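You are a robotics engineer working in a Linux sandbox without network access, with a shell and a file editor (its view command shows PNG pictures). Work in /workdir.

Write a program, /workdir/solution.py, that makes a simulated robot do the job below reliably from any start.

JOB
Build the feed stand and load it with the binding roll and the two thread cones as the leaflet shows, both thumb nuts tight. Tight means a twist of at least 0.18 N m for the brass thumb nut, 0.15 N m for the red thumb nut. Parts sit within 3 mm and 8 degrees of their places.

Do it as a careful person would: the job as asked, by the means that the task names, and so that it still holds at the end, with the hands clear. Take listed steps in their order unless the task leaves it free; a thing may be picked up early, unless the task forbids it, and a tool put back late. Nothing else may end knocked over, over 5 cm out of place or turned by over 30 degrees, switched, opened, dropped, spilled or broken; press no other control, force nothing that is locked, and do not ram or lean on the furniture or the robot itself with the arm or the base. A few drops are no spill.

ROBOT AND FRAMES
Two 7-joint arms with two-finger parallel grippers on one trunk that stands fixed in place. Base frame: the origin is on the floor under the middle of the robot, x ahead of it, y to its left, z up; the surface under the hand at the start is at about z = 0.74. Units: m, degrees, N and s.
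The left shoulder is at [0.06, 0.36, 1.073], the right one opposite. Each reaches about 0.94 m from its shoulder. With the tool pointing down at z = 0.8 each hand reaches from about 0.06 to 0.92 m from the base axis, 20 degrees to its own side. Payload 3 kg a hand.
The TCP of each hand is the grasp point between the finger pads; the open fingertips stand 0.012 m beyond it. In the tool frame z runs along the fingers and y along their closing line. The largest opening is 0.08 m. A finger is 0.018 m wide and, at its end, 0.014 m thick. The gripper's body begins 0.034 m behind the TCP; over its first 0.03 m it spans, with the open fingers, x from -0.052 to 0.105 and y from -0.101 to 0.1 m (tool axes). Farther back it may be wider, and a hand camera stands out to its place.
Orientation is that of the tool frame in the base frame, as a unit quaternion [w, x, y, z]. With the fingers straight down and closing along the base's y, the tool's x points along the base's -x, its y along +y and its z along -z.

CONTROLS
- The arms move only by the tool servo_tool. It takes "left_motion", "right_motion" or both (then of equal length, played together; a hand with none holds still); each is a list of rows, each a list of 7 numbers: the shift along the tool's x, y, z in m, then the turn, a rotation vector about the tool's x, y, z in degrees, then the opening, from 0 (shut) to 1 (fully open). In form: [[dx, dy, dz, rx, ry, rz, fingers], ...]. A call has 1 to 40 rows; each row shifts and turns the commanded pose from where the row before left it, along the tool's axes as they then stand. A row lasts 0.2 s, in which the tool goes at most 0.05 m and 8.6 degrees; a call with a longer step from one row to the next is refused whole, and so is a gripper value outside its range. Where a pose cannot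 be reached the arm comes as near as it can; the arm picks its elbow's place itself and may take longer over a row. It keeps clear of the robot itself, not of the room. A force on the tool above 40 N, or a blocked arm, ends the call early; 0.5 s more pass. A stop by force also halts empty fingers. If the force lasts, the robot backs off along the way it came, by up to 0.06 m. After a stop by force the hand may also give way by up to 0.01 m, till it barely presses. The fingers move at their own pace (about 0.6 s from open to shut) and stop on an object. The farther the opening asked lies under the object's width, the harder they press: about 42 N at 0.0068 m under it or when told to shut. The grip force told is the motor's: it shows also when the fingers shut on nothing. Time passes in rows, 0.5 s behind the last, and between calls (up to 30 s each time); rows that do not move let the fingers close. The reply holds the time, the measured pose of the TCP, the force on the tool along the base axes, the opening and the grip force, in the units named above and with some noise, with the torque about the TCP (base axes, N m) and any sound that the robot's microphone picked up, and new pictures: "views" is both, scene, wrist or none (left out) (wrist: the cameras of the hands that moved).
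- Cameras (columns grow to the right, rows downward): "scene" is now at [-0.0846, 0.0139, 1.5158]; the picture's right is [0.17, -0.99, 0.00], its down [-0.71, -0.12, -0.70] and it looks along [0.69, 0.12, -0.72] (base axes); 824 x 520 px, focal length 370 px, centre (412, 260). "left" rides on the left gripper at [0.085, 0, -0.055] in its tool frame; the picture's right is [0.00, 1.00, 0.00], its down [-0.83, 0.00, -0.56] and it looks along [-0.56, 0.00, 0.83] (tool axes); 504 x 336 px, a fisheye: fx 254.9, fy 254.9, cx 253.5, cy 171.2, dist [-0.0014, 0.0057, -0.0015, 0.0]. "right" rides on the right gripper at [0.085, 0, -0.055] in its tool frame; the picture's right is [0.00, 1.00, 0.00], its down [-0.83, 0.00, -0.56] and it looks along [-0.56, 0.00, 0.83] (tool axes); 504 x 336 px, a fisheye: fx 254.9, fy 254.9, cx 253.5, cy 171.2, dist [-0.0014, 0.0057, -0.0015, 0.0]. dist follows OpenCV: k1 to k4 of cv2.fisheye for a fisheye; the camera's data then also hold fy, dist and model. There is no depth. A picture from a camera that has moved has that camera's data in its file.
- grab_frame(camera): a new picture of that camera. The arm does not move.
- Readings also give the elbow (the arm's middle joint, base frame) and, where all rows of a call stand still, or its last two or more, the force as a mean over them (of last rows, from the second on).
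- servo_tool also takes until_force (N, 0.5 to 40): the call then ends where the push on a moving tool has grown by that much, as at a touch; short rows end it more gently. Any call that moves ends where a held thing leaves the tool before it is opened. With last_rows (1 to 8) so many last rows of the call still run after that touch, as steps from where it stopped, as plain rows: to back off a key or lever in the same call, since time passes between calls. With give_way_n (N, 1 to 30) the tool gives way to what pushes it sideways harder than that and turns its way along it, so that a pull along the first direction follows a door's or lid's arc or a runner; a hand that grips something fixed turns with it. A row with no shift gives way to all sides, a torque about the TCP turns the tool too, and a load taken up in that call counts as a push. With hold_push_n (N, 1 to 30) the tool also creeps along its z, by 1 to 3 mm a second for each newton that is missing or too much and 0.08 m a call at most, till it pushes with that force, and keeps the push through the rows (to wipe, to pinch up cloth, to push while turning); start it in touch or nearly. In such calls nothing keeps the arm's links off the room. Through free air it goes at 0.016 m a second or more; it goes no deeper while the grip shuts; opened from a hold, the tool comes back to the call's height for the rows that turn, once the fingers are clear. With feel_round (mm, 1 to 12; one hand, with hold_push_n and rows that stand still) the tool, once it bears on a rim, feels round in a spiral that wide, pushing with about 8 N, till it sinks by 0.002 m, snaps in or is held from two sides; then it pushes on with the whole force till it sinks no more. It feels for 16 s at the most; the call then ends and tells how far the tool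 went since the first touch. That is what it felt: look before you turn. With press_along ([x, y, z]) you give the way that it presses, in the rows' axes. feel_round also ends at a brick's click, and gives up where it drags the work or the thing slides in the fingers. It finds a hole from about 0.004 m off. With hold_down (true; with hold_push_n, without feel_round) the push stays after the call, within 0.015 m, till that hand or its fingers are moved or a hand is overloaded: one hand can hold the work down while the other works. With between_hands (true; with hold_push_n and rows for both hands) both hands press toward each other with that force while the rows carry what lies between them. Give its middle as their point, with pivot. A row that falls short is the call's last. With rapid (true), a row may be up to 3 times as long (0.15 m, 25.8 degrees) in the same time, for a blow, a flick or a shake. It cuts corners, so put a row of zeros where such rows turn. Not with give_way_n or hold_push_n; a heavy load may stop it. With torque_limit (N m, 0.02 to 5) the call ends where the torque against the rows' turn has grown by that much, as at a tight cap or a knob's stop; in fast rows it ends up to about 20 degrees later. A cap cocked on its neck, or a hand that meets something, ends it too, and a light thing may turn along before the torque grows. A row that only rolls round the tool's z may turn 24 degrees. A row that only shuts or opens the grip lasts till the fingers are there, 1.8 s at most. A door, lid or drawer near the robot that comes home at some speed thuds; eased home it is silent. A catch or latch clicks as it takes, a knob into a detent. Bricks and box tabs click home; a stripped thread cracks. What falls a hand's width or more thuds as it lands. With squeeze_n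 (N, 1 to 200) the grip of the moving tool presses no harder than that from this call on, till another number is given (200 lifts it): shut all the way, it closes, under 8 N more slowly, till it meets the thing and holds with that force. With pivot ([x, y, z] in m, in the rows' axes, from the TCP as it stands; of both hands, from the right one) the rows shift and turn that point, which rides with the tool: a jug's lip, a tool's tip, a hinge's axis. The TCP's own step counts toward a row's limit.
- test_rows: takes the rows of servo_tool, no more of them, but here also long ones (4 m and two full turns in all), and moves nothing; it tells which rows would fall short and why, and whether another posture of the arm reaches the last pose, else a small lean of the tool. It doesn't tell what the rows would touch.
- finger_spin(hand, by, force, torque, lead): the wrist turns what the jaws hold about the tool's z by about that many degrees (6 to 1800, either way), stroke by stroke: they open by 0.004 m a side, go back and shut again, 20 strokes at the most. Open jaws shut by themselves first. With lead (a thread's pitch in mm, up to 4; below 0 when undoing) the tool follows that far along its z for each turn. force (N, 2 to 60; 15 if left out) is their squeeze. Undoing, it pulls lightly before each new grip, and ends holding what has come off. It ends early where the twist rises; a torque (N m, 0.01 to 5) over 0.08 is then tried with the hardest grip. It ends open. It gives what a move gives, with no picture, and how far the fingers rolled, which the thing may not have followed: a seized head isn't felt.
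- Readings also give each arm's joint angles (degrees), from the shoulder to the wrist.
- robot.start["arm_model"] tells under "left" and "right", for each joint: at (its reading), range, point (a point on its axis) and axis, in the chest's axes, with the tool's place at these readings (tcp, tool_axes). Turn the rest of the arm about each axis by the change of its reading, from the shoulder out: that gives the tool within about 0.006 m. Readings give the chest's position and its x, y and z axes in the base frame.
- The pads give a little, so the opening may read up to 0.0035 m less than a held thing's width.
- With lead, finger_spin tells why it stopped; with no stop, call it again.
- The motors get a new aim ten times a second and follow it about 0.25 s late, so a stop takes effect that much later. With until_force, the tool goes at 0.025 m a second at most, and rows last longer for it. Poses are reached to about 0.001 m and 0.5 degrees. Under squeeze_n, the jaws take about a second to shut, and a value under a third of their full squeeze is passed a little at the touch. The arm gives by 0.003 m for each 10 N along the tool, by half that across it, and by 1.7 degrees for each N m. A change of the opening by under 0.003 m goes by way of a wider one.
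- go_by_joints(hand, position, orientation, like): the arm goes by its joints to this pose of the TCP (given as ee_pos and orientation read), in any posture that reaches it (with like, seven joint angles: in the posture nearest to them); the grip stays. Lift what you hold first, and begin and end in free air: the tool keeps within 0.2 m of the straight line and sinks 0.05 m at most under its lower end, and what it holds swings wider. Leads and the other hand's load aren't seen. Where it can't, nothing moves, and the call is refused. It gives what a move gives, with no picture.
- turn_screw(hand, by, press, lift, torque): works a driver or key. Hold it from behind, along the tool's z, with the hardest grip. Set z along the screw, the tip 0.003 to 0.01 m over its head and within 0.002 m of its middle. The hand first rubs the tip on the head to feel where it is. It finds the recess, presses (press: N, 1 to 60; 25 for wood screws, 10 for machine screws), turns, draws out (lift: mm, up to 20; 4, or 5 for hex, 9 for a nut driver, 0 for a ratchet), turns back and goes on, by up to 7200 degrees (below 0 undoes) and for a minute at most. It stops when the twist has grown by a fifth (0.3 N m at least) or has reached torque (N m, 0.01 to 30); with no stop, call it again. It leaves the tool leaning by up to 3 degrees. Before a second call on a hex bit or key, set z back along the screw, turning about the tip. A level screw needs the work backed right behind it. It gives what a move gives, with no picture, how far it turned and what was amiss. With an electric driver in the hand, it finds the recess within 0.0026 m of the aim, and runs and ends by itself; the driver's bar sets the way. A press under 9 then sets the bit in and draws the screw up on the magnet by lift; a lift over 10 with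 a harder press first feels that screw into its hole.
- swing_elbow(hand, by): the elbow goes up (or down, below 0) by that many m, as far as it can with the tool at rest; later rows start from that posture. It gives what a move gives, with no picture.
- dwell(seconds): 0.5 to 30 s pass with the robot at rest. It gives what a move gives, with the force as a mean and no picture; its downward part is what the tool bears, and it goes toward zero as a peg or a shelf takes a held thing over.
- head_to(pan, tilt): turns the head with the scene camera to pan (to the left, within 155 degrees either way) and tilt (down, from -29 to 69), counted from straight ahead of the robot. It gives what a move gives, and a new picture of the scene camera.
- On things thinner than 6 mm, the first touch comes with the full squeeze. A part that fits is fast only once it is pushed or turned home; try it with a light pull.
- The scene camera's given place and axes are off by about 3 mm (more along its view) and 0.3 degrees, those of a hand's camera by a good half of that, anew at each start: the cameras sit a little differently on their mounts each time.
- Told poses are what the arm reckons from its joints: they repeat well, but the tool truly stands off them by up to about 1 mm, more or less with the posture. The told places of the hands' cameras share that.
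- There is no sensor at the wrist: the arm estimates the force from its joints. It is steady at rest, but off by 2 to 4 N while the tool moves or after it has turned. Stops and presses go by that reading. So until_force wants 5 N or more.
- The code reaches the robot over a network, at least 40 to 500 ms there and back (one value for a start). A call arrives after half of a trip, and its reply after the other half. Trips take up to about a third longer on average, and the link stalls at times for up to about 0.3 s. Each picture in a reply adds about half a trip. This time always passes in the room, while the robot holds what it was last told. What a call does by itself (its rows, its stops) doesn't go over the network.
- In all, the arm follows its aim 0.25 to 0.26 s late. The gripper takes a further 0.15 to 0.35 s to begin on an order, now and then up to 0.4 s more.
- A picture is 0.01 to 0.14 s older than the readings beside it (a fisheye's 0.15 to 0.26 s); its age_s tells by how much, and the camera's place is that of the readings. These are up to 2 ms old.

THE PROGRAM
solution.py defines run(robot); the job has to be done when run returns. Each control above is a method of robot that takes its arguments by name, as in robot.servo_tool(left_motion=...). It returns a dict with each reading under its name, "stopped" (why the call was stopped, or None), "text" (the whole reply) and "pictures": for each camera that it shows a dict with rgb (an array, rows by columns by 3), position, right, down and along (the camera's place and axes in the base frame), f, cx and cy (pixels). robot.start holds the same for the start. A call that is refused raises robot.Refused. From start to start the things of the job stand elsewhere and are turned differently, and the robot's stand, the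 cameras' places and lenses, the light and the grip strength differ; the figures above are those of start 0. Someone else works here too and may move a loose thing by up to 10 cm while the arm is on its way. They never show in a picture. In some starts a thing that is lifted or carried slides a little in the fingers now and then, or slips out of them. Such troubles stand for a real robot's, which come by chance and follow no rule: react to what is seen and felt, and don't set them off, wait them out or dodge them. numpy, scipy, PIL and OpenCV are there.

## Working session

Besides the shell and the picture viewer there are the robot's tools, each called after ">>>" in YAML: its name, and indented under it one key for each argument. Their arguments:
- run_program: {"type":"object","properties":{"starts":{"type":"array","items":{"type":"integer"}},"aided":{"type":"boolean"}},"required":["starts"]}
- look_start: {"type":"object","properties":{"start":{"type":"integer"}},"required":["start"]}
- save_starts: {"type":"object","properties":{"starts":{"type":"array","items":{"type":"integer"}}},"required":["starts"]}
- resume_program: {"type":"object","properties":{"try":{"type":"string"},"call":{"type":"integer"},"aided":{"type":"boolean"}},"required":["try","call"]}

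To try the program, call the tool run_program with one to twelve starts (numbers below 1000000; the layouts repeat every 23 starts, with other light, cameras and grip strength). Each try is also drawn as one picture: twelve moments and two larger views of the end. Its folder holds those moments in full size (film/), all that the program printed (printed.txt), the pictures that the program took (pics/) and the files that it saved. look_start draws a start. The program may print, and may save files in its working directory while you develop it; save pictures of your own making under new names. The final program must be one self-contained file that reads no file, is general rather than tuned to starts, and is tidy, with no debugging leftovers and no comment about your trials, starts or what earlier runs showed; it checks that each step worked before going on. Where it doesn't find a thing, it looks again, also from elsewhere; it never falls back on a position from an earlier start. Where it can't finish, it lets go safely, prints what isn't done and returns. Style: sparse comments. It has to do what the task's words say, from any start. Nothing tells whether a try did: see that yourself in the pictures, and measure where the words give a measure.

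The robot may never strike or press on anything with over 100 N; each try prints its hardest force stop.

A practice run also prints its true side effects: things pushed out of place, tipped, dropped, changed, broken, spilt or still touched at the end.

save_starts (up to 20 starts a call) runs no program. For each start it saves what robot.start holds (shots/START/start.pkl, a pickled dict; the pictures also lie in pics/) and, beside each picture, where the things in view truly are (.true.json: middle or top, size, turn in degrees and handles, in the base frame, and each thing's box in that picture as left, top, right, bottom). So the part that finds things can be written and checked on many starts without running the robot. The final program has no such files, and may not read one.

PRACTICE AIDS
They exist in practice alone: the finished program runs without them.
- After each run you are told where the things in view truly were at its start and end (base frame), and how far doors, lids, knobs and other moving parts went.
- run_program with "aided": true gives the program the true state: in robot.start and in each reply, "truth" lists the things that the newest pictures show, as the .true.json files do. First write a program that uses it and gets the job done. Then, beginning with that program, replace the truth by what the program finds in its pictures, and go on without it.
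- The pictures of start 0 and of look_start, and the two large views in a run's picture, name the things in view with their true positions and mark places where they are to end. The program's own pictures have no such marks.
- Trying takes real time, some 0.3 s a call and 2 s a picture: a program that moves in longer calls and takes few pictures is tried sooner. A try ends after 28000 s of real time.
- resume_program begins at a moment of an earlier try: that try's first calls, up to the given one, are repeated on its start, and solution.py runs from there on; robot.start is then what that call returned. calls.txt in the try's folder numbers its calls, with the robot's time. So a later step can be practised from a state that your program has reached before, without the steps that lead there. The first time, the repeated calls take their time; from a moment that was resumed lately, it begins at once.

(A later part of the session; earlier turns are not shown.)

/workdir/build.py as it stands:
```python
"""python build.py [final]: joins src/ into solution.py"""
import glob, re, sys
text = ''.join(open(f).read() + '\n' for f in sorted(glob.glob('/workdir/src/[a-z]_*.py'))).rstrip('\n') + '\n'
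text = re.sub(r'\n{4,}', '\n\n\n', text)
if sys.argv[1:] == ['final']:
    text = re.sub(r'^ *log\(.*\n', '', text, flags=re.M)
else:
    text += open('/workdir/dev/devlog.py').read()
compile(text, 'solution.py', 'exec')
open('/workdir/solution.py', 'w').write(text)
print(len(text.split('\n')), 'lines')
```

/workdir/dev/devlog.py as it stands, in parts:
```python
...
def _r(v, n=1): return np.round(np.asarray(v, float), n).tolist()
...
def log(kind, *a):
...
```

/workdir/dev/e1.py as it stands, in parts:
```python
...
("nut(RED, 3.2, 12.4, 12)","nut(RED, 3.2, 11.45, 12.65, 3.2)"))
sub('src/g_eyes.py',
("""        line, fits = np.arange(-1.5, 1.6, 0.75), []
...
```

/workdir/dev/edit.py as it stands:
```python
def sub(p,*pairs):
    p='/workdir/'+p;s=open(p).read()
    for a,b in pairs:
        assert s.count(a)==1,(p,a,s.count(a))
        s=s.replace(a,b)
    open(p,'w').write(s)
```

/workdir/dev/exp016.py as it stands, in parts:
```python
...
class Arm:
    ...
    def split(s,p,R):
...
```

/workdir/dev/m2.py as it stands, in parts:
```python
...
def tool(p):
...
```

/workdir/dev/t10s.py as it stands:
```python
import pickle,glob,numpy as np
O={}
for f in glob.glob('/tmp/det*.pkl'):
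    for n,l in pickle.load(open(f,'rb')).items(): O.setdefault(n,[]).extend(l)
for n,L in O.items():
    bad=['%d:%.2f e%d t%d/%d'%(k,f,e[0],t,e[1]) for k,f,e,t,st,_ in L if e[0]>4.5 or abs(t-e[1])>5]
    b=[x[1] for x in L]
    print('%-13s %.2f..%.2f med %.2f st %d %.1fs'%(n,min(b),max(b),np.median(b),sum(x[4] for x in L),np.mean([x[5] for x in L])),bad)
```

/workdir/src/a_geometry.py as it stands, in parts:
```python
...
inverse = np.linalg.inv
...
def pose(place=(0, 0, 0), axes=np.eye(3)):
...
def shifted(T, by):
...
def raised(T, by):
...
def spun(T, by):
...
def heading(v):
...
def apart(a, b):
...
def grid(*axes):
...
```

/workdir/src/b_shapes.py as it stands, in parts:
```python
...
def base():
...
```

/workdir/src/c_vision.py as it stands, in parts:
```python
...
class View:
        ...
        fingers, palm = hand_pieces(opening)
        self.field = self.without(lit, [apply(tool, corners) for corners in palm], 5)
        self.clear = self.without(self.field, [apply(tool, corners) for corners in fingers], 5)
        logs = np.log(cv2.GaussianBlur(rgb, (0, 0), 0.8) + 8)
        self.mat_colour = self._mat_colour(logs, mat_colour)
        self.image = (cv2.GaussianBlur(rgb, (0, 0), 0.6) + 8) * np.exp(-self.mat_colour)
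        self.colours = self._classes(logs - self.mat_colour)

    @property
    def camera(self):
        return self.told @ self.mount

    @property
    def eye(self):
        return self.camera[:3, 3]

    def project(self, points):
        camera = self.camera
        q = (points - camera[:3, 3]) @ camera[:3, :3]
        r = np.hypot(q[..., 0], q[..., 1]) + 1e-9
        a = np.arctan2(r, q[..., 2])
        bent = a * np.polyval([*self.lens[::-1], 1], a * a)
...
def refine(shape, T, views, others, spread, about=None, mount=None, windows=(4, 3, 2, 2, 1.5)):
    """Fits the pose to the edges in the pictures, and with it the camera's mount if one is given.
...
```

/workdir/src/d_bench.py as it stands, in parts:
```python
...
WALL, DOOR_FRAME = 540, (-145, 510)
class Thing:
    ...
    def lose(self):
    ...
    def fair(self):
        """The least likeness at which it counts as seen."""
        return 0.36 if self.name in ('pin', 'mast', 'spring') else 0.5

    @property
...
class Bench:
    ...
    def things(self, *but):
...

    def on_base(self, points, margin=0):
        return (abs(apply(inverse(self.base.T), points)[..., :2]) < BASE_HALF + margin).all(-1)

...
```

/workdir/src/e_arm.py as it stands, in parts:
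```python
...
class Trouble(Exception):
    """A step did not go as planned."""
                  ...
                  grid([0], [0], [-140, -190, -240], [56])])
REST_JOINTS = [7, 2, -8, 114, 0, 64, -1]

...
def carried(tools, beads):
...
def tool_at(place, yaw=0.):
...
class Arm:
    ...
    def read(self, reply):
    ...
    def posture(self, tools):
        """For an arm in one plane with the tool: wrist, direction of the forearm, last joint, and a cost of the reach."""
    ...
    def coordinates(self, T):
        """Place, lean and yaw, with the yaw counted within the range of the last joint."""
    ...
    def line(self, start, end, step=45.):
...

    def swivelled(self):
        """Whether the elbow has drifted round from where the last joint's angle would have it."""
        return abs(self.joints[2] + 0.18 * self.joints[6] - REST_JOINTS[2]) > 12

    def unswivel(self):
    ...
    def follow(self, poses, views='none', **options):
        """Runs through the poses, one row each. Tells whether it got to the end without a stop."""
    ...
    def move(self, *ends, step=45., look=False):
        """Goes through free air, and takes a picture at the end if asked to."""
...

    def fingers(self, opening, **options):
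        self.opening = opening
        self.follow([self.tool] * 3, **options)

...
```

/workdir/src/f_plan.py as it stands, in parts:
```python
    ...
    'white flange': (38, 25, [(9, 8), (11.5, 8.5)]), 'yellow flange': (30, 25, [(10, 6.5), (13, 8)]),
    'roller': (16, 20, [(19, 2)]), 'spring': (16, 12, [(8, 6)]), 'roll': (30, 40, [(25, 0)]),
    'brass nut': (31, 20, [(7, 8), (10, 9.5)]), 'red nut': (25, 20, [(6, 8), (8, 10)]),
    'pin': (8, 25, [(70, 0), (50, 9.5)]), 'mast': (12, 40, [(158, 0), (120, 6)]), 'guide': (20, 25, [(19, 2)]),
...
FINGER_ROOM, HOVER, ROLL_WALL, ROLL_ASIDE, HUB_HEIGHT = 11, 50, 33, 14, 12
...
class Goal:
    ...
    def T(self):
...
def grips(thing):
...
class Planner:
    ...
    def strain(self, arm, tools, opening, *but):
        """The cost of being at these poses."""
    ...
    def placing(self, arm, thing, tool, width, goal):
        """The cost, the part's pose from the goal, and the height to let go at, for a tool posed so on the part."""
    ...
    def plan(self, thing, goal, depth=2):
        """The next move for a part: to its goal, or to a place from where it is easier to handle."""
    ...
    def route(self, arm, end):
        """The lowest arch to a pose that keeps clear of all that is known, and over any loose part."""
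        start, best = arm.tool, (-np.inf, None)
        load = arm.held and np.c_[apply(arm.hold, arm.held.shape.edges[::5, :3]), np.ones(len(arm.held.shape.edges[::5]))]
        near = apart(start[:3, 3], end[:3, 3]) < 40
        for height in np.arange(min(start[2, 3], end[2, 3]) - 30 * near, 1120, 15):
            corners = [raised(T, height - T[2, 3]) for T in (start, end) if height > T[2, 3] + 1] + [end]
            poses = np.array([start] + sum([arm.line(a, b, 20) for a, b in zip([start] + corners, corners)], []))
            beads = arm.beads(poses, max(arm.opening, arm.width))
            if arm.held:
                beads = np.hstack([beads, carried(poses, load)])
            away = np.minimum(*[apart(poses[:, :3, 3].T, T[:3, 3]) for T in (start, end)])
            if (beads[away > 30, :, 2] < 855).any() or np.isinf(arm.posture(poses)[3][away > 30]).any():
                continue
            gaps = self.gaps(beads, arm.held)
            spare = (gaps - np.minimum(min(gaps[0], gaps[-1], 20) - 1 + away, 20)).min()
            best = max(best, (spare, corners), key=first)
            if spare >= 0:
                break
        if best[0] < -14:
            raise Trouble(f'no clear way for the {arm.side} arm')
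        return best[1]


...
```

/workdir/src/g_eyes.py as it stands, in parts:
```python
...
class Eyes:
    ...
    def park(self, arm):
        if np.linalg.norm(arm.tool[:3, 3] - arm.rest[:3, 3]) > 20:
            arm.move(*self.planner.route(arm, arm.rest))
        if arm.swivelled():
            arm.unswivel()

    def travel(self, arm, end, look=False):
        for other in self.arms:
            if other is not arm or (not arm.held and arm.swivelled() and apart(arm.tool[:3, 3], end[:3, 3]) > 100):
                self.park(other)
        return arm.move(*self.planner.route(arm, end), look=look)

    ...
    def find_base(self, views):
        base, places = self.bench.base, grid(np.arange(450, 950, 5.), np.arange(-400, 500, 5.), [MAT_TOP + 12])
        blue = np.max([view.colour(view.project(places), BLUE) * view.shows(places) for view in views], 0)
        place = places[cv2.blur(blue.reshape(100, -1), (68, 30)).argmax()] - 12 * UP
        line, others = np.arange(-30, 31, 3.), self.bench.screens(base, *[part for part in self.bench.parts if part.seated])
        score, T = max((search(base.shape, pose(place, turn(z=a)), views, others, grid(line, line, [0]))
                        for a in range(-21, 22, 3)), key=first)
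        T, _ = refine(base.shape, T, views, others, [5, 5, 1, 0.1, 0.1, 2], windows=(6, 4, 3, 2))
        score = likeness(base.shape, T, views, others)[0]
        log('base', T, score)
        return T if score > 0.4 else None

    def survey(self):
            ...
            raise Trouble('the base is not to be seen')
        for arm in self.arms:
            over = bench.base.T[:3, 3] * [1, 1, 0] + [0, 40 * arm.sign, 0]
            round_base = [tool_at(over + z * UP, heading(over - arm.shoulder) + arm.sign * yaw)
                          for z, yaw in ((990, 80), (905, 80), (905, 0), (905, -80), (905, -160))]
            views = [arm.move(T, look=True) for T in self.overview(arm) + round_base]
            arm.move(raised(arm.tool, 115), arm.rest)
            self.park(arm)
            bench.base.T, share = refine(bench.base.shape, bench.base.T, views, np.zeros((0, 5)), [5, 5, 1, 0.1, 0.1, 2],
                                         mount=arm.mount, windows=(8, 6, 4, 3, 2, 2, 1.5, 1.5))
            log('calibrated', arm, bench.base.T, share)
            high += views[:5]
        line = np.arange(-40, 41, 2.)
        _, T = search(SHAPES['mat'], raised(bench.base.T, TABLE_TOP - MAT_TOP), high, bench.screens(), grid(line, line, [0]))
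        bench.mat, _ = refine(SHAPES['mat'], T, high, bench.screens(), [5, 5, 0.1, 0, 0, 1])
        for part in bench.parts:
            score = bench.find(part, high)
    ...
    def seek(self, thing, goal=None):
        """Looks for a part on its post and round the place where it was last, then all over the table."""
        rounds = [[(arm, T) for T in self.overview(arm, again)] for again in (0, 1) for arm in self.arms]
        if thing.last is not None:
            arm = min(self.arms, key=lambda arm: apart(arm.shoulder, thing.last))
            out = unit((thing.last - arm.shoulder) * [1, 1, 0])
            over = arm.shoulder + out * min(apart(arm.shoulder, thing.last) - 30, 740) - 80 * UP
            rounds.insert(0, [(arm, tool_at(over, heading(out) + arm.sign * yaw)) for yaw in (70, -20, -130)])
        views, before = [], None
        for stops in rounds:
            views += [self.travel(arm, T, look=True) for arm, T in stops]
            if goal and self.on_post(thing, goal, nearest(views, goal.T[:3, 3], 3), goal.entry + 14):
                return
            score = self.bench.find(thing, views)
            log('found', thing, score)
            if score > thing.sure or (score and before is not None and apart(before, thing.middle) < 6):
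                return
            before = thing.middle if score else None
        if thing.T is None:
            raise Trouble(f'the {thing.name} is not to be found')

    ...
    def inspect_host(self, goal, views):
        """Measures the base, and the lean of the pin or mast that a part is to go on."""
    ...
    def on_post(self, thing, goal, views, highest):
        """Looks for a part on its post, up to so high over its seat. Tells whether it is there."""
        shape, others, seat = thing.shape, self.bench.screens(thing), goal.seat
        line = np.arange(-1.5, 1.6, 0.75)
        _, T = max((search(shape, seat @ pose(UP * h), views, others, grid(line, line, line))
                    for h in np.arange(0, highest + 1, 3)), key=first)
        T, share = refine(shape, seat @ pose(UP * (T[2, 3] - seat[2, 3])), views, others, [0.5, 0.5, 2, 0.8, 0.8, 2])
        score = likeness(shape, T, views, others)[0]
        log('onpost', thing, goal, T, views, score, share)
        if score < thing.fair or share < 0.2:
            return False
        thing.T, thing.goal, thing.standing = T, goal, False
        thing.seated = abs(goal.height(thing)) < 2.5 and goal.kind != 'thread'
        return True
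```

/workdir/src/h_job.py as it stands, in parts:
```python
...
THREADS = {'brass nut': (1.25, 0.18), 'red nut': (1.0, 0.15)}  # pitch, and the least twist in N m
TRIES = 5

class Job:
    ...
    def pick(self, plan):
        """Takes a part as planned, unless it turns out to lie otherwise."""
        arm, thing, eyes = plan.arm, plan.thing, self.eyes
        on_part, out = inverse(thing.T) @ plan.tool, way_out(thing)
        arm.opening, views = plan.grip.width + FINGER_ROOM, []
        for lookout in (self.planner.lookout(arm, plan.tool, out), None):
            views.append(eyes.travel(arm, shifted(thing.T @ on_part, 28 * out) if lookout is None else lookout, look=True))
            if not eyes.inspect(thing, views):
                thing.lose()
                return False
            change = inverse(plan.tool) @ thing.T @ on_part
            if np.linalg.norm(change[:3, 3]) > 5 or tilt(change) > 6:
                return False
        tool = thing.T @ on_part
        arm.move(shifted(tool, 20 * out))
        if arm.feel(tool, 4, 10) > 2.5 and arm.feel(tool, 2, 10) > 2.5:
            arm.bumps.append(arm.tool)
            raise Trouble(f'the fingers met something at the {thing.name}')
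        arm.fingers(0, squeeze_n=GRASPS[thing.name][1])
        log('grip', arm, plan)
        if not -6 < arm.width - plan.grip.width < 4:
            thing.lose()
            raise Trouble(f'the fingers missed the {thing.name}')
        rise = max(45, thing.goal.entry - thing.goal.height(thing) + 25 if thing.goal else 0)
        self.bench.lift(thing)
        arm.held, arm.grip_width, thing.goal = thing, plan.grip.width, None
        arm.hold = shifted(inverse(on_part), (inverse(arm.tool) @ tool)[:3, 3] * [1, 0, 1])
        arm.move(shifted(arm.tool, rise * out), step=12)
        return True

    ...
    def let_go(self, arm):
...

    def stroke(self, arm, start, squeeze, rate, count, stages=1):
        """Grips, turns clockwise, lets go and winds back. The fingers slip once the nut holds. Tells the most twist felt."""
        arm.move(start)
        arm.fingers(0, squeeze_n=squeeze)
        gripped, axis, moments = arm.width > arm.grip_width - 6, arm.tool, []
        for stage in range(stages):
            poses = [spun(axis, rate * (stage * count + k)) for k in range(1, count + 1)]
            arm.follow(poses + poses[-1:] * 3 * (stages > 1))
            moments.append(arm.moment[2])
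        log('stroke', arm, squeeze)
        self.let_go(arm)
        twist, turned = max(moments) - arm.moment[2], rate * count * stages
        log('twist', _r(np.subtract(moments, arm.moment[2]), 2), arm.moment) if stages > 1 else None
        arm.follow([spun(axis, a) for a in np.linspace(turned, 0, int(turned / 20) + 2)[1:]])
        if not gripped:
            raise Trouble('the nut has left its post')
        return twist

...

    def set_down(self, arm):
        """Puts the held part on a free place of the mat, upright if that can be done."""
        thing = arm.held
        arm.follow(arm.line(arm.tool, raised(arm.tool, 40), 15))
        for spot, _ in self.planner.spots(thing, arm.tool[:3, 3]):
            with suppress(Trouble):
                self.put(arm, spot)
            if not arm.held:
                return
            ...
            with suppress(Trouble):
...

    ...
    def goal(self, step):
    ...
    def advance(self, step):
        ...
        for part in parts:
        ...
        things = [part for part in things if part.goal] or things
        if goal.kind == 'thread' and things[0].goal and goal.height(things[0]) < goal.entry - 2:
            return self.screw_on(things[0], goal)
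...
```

```bash
cd /workdir/dev && sed -i "s/plain = (near(0, 0, [0-9.]*)/plain = (near(0, 0, 0.04)/" ../src/c_vision.py && cat > e2.py <<'E'
from edit import sub
sub('src/d_bench.py',
("""        return 0.36 if self.name in ('pin', 'mast', 'spring') else 0.5
""","""        return 0.36 if self.name in ('pin', 'mast', 'spring') else 0.45 if self.name == 'holder' else 0.5
"""))
sub('src/e_arm.py',
("""    def swivelled(self):
        \"\"\"Whether the elbow has drifted round from where the last joint's angle would have it.\"\"\"
        return abs(self.joints[2] + 0.18 * self.joints[6] - REST_JOINTS[2]) > 12
""","""    @property
    def swivel(self):
        \"\"\"How far the elbow has drifted round from where the last joint's angle would have it.\"\"\"
        return abs(self.joints[2] + 0.18 * self.joints[6] - REST_JOINTS[2])
"""))
sub('src/f_plan.py',
("'roller': (16, 20, [(19, 2)])","'roller': (16, 20, [(16, 2)])"),
("'brass nut': (31, 20, [(7, 8), (10, 9.5)]), 'red nut': (25, 20, [(6, 8), (8, 10)]),","'brass nut': (31, 20, [(7.5, 8), (10.5, 9.5)]), 'red nut': (25, 20, [(7.5, 8), (10.5, 9.5)]),"),
("""        \"\"\"The lowest arch to a pose that keeps clear of all that is known, and over any loose part.\"\"\"
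""","""        \"\"\"The lowest arch to a pose that keeps clear of all that is known and over any loose part, if need be off the wall.\"\"\"
"""),
("""        near = apart(start[:3, 3], end[:3, 3]) < 40
        for height in np.arange(min(start[2, 3], end[2, 3]) - 30 * near, 1120, 15):
            corners = [raised(T, height - T[2, 3]) for T in (start, end) if height > T[2, 3] + 1] + [end]
            poses = np.array([start] + sum([arm.line(a, b, 20) for a, b in zip([start] + corners, corners)], []))
            beads = arm.beads(poses, max(arm.opening, arm.width))
            if arm.held:
                beads = np.hstack([beads, carried(poses, load)])
            away = np.minimum(*[apart(poses[:, :3, 3].T, T[:3, 3]) for T in (start, end)])
            if (beads[away > 30, :, 2] < 855).any() or np.isinf(arm.posture(poses)[3][away > 30]).any():
                continue
            gaps = self.gaps(beads, arm.held)
            spare = (gaps - np.minimum(min(gaps[0], gaps[-1], 20) - 1 + away, 20)).min()
""","""        near = apart(start[:3, 3], end[:3, 3]) < 40
        limits = [np.inf] + [self.bench.free_y] * int(max(start[1, 3], end[1, 3]) > self.bench.free_y)
        for height, limit in grid(np.arange(min(start[2, 3], end[2, 3]) - 30 * near, 1120, 15), limits):
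            tops = [raised(T, max(height - T[2, 3], 0)) for T in (start, end)]
            corners = [start, tops[0], *[shifted(T, [0, min(limit - T[1, 3], 0), 0]) for T in tops], tops[1], end]
            corners = [b for a, b in zip(corners, corners[1:]) if not np.allclose(a, b)] or [end]
            poses = np.array([start] + sum([arm.line(a, b, 20) for a, b in zip([start] + corners, corners)], []))
            hand, links = np.split(arm.beads(poses, max(arm.opening, arm.width)), [-LINK_BEADS], axis=1)
            if arm.held:
                hand = np.hstack([hand, carried(poses, load)])
            away = np.minimum(*[apart(poses[:, :3, 3].T, T[:3, 3]) for T in (start, end)])
            if (hand[away > 30, :, 2] < 855).any() or np.isinf(arm.posture(poses)[3][away > 30]).any():
                continue
            spare = min((gaps - np.minimum(min(gaps[0], gaps[-1], 20) - 1 + away, 20)).min()
                        for gaps in (self.gaps(hand, arm.held), self.gaps(links, arm.held)))
"""))
sub('src/e_arm.py',("REST_JOINTS = [7, 2, -8, 114, 0, 64, -1]","REST_JOINTS, LINK_BEADS = [7, 2, -8, 114, 0, 64, -1], 9"))
sub('src/d_bench.py',("""    def on_base(self""","""    @property
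    def free_y(self):
        \"\"\"How far to the left a hand can roll without nearing the wall.\"\"\"
        return self.mat[1, 3] + WALL - 135

    def on_base(self"""))
sub('src/g_eyes.py',
("        if arm.swivelled():\n","        if arm.swivel > 12:\n"),
("""        for other in self.arms:
            if other is not arm or (not arm.held and arm.swivelled() and apart(arm.tool[:3, 3], end[:3, 3]) > 100):
""","""        far = apart(arm.tool[:3, 3], end[:3, 3]) > 100
        for other in self.arms:
            if other is not arm or (not arm.held and arm.swivel > (12 if far else 20)):
"""),
("""        T, _ = refine(base.shape, T, views, others, [5, 5, 1, 0.1, 0.1, 2], windows=(6, 4, 3, 2))
""","""        T, _ = refine(base.shape, T, views, others, [5, 5, 0, 0.1, 0.1, 2], windows=(6, 4, 3, 2))
"""),
("np.zeros((0, 5)), [5, 5, 1, 0.1, 0.1, 2],","np.zeros((0, 5)), [5, 5, 0, 0.1, 0.1, 2],"),
("""            rounds.insert(0, [(arm, tool_at(over, heading(out) + arm.sign * yaw)) for yaw in (70, -20, -130)])
""","""            over[1] = min(over[1], self.bench.free_y)
            tools = np.array([tool_at(over, heading(out) + arm.sign * yaw) for yaw in range(70, -131, -20)])
            tools = tools[self.planner.strain(arm, tools, 80) < np.inf]
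            if len(tools):
                rounds.insert(0, [(arm, T) for T in tools[[0, len(tools) // 2, -1]]])
"""),
("abs(goal.height(thing)) < 2.5 and","abs(goal.height(thing)) < 3.5 and"))
s=open('/workdir/src/h_job.py').read()
a=s.index("    def stroke(self");b=s.index("    def set_down(self")
s=s[:a]+'''    def stroke(self, arm, start, squeeze, rate, count, pitch=0., stages=1):
        """Grips, turns clockwise, lets go and winds back. The fingers slip once the nut holds. Tells the most twist felt."""
        arm.move(start)
        arm.fingers(0, squeeze_n=squeeze)
        gripped, moments, turned = arm.width > arm.grip_width - 6, [], 0

        def at(angle):
            return raised(spun(start, angle), -pitch * angle / 360)

        def wind(to, step, rests=0):
            now = turned + (heading((inverse(at(turned)) @ arm.tool)[:3, 0]) - 90) % -360 + 90
            poses = [at(a) for a in np.linspace(now, to, int(abs(to - now) / step) + 2)[1:]]
            arm.follow(poses + poses[-1:] * rests)
            return to

        for _ in range(stages):
            turned = wind(turned + rate * count, rate, 3 * (stages > 1))
            moments.append(arm.moment[2])
        log('stroke', arm, squeeze)
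        self.let_go(arm)
        twist = max(moments) - arm.moment[2]
        log('twist', _r(np.subtract(moments, arm.moment[2]), 2), arm.moment) if stages > 1 else None
        wind(0, 20)
        if not gripped:
            raise Trouble('the nut has left its post')
        return twist

'''+s[b:]
print('todo')
E
python e2.py; grep -n "def spun" -A2 ../src/a_geometry.py
```

```text
todo
38:def spun(T, by):
39-    return T @ pose(axes=turn(z=by))
40-
```

```bash
cd /workdir/dev && cat > e3.py <<'E'
from edit import sub
sub('src/e_arm.py',("""    def fingers(self""","""    def roll(self, by, rate, pitch=0., rests=0):
        \"\"\"Turns the hand about its own axis, sinking as on a thread.\"\"\"
        angles = np.linspace(0, by, int(np.ceil(abs(by) / rate)) + 1)[1:]
        poses = [raised(spun(self.tool, a), -pitch * a / 360) for a in angles]
        self.follow(poses + poses[-1:] * rests)

    def fingers(self"""))
s=open('/workdir/src/h_job.py').read()
a=s.index("    def stroke(self");b=s.index("    def set_down(self")
s=s[:a]+'''    def stroke(self, arm, start, squeeze, by, rate, pitch=0., stages=1):
        """Grips, turns clockwise, lets go and winds back. The fingers slip once the nut holds. Tells the most twist felt."""
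        arm.move(start)
        arm.fingers(0, squeeze_n=squeeze)
        gripped, moments = arm.width > arm.grip_width - 6, []
        for _ in range(stages):
            arm.roll(by / stages, rate, pitch, 3 * (stages > 1))
            moments.append(arm.moment[2])
        log('stroke', arm, squeeze)
        self.let_go(arm)
        twist = max(moments) - arm.moment[2]
        log('twist', _r(np.subtract(moments, arm.moment[2]), 2), arm.moment) if stages > 1 else None
        arm.roll(arm.coordinates(arm.tool)[5] - arm.coordinates(start)[5], 20)
        if not gripped:
            raise Trouble('the nut has left its post')
        return twist

    def screw(self, arm, goal):
        """Runs the nut down with a light grip till it sinks no more, then tightens it with a firm one."""
        nut, axes, reach = arm.held, arm.tool[:3, :3], arm.hold[2, 3]
        (pitch, tight), height, arm.held = THREADS[nut.name], min(goal.height(nut), goal.entry), None

        def at(height):
            return pose(goal.T[:3, 3] + goal.T[:3, 2] * (max(height, 0) + reach), axes)

        def measure(above):
            view = arm.move(at(height + above), look=True)
            self.eyes.inspect_host(goal, [view])
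            if not self.eyes.on_post(nut, goal, [view], goal.entry + 3):
                raise Trouble(f'the {nut.name} is not on its post')
            return goal.height(nut)

        try:
            for _ in range(7):
                count = 3 if height > 3.5 else 2
                for level in height - np.arange(count) * pitch * 2 / 3:
                    self.stroke(arm, at(level), 11, 240, 20 if count == 3 else 12, pitch)
                before, height = height, measure(25)
                if before - height < 0.5 * pitch and height < 3.5:
                    break
            else:
                raise Trouble(f'the {nut.name} does not go down')
            twists = []
            while len(twists) < 2 or max(twists) < tight:
                if len(twists) > 3:
                    raise Trouble(f'the {nut.name} does not get tight')
                twists.append(self.stroke(arm, at(height), 30, 75, 5, stages=5))
            measure(25)
            arm.move(at(height + 45))
        except Trouble:
            nut.lose()
            raise
        nut.seated = True

    def screw_on(self, nut, goal):
        """Goes on with a nut that is already on its thread."""
        grip = grips(nut)[0]
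        _, spin, arm = min(((*self.planner.placing(arm, nut, grip.tool, grip.width, goal)[:2], arm) for arm in self.arms), key=first)
        if spin is None:
            raise Trouble(f'the {nut.name} is out of reach')
        arm.opening, arm.grip_width, arm.hold = grip.width + FINGER_ROOM, grip.width, inverse(grip.tool)
        self.eyes.inspect_host(goal, [self.eyes.travel(arm, raised(goal.T @ spin @ grip.tool, goal.height(nut) + 25), look=True)])
        arm.held = nut
        self.screw(arm, goal)

'''+s[b:]
open('/workdir/src/h_job.py','w').write(s)
sub('src/h_job.py',
("if goal.kind == 'thread' and things[0].goal and goal.height(things[0]) < goal.entry - 2:","if goal.kind == 'thread' and things[0].goal:"),
("TRIES = 5","TRIES = 8"),
("if not -6 < arm.width - plan.grip.width < 4:","if abs(arm.width - plan.grip.width) > 6.5:"),
("arm.held, arm.grip_width, thing.goal = thing, plan.grip.width, None","arm.held, arm.grip_width, thing.goal = thing, max(plan.grip.width, arm.width), None"))
E
python e3.py; cd ..; python build.py; cd dev; cat t10.py | head -30; cat t19.py | head -40
```

```text
1761 lines
from lib import *
import time
out={}
for k in map(int,sys.argv[1:]):
    d,V=calibrated(k);b=Bench();b.base.T=d['base'];b.mat=pose([715.5,59.5+d['off'],740])
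    views=V['left'][:5]+V['right'][:5]
    for t in b.parts:
        t0=time.time();f=b.find(t,views)
        out.setdefault(t.name,[]).append((k,f,true_err(d,t.name,t.T) if f else (999,0),tilt(t.T) if f else 0,t.standing,time.time()-t0))
    pickle.dump((b.base.T,b.mat,[(t.T,t.standing) for t in b.parts]),open('/workdir/dev/found%d.pkl'%k,'wb'))
pickle.dump(out,open('/tmp/det%s.pkl'%sys.argv[1],'wb'))
from lib import *
import time
def goals(b):
    on=lambda at,z,e,kind='post': Goal(b.base,pose((*at,z)),e-z,kind)
    yield 'roller',on(ROLLER_PIN,12,47)
    yield 'washer',on(SPINDLE,12,86)
    yield 'white flange',on(SPINDLE,16,86)
    yield 'roll',on(SPINDLE,31,86,'hub')
    yield 'yellow flange',on(SPINDLE,44,86)
    yield 'spring',on(SPINDLE,61,86)
    yield 'brass nut',on(SPINDLE,78.3,86,'thread')
    for s in SOCKETS: yield 'pin',on(s,12,29.6)
    for n,z in (('plate',30),('pad',33),('holder',41)):
        for s in SOCKETS: yield n,on(s,z,96)
    yield 'black cone',on(SOCKETS[0],41,96)
    yield 'red cone',on(SOCKETS[1],41,96)
    yield 'mast',on(MAST_SOCKET,12,42)
    yield 'guide',on(MAST_SOCKET,161,180)
    yield 'red nut',on(MAST_SOCKET,183,192.5,'thread')
for k in map(int,sys.argv[1:]):
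    b=bench_of(k);arms=[Arm(Fake,s) for s in ('left','right')];P=Planner(b,arms);t0=time.time();out=[]
    for name,goal in goals(b):
        for it in range(8):
            cands=[t for t in b.parts if t.name==name and not t.seated]
            plan=P.next_move(cands,goal)
            if not plan.arm:
                pickle.dump((b,goal),open('/tmp/stuck%d.pkl'%k,'wb'))
                out.append('**%s NONE**'%name);t=cands[0];t.T=goal.T;t.seated=True;t.standing=False;break
            t=plan.thing;c,turns,h=P.placing(plan.arm,t,plan.grip.tool,plan.grip.width,plan.goal)
            pitch=angle(plan.grip.tool[:3,2],-UP)
            if plan.cost>2.5 or plan.goal is not goal or len(sys.argv)==2: out.append('%s:%s%s c%.1f p%d h%d'%(t.name,plan.arm.side[0],'' if plan.goal is goal else '>'+plan.goal.kind+str(plan.goal.T[:2,3].round().astype(int).tolist()),plan.cost,pitch,h))
            if t.standing: b.stands.append(Thing(STANDS[t.name],t.T));t.standing=False
            t.T=plan.goal.T@turns
            if plan.goal is goal:
                t.seated=True
                if name=='roll': t.T=raised(goal.T,-12)
                break
    print(k,'%ds'%(time.time()-t0),' | '.join(out),flush=True)
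```

```bash
cd /workdir/dev
export OMP_NUM_THREADS=1; rm -f /tmp/det*.pkl; (nohup sh -c "python t10.py 0 1 2 3 4 5 6 7 8 9 10 11 12 13 14 15 16 17 18 19 20 21 22; python t10s.py" > /tmp/t10.out 2>&1 &)
```

```text
(no output)
```

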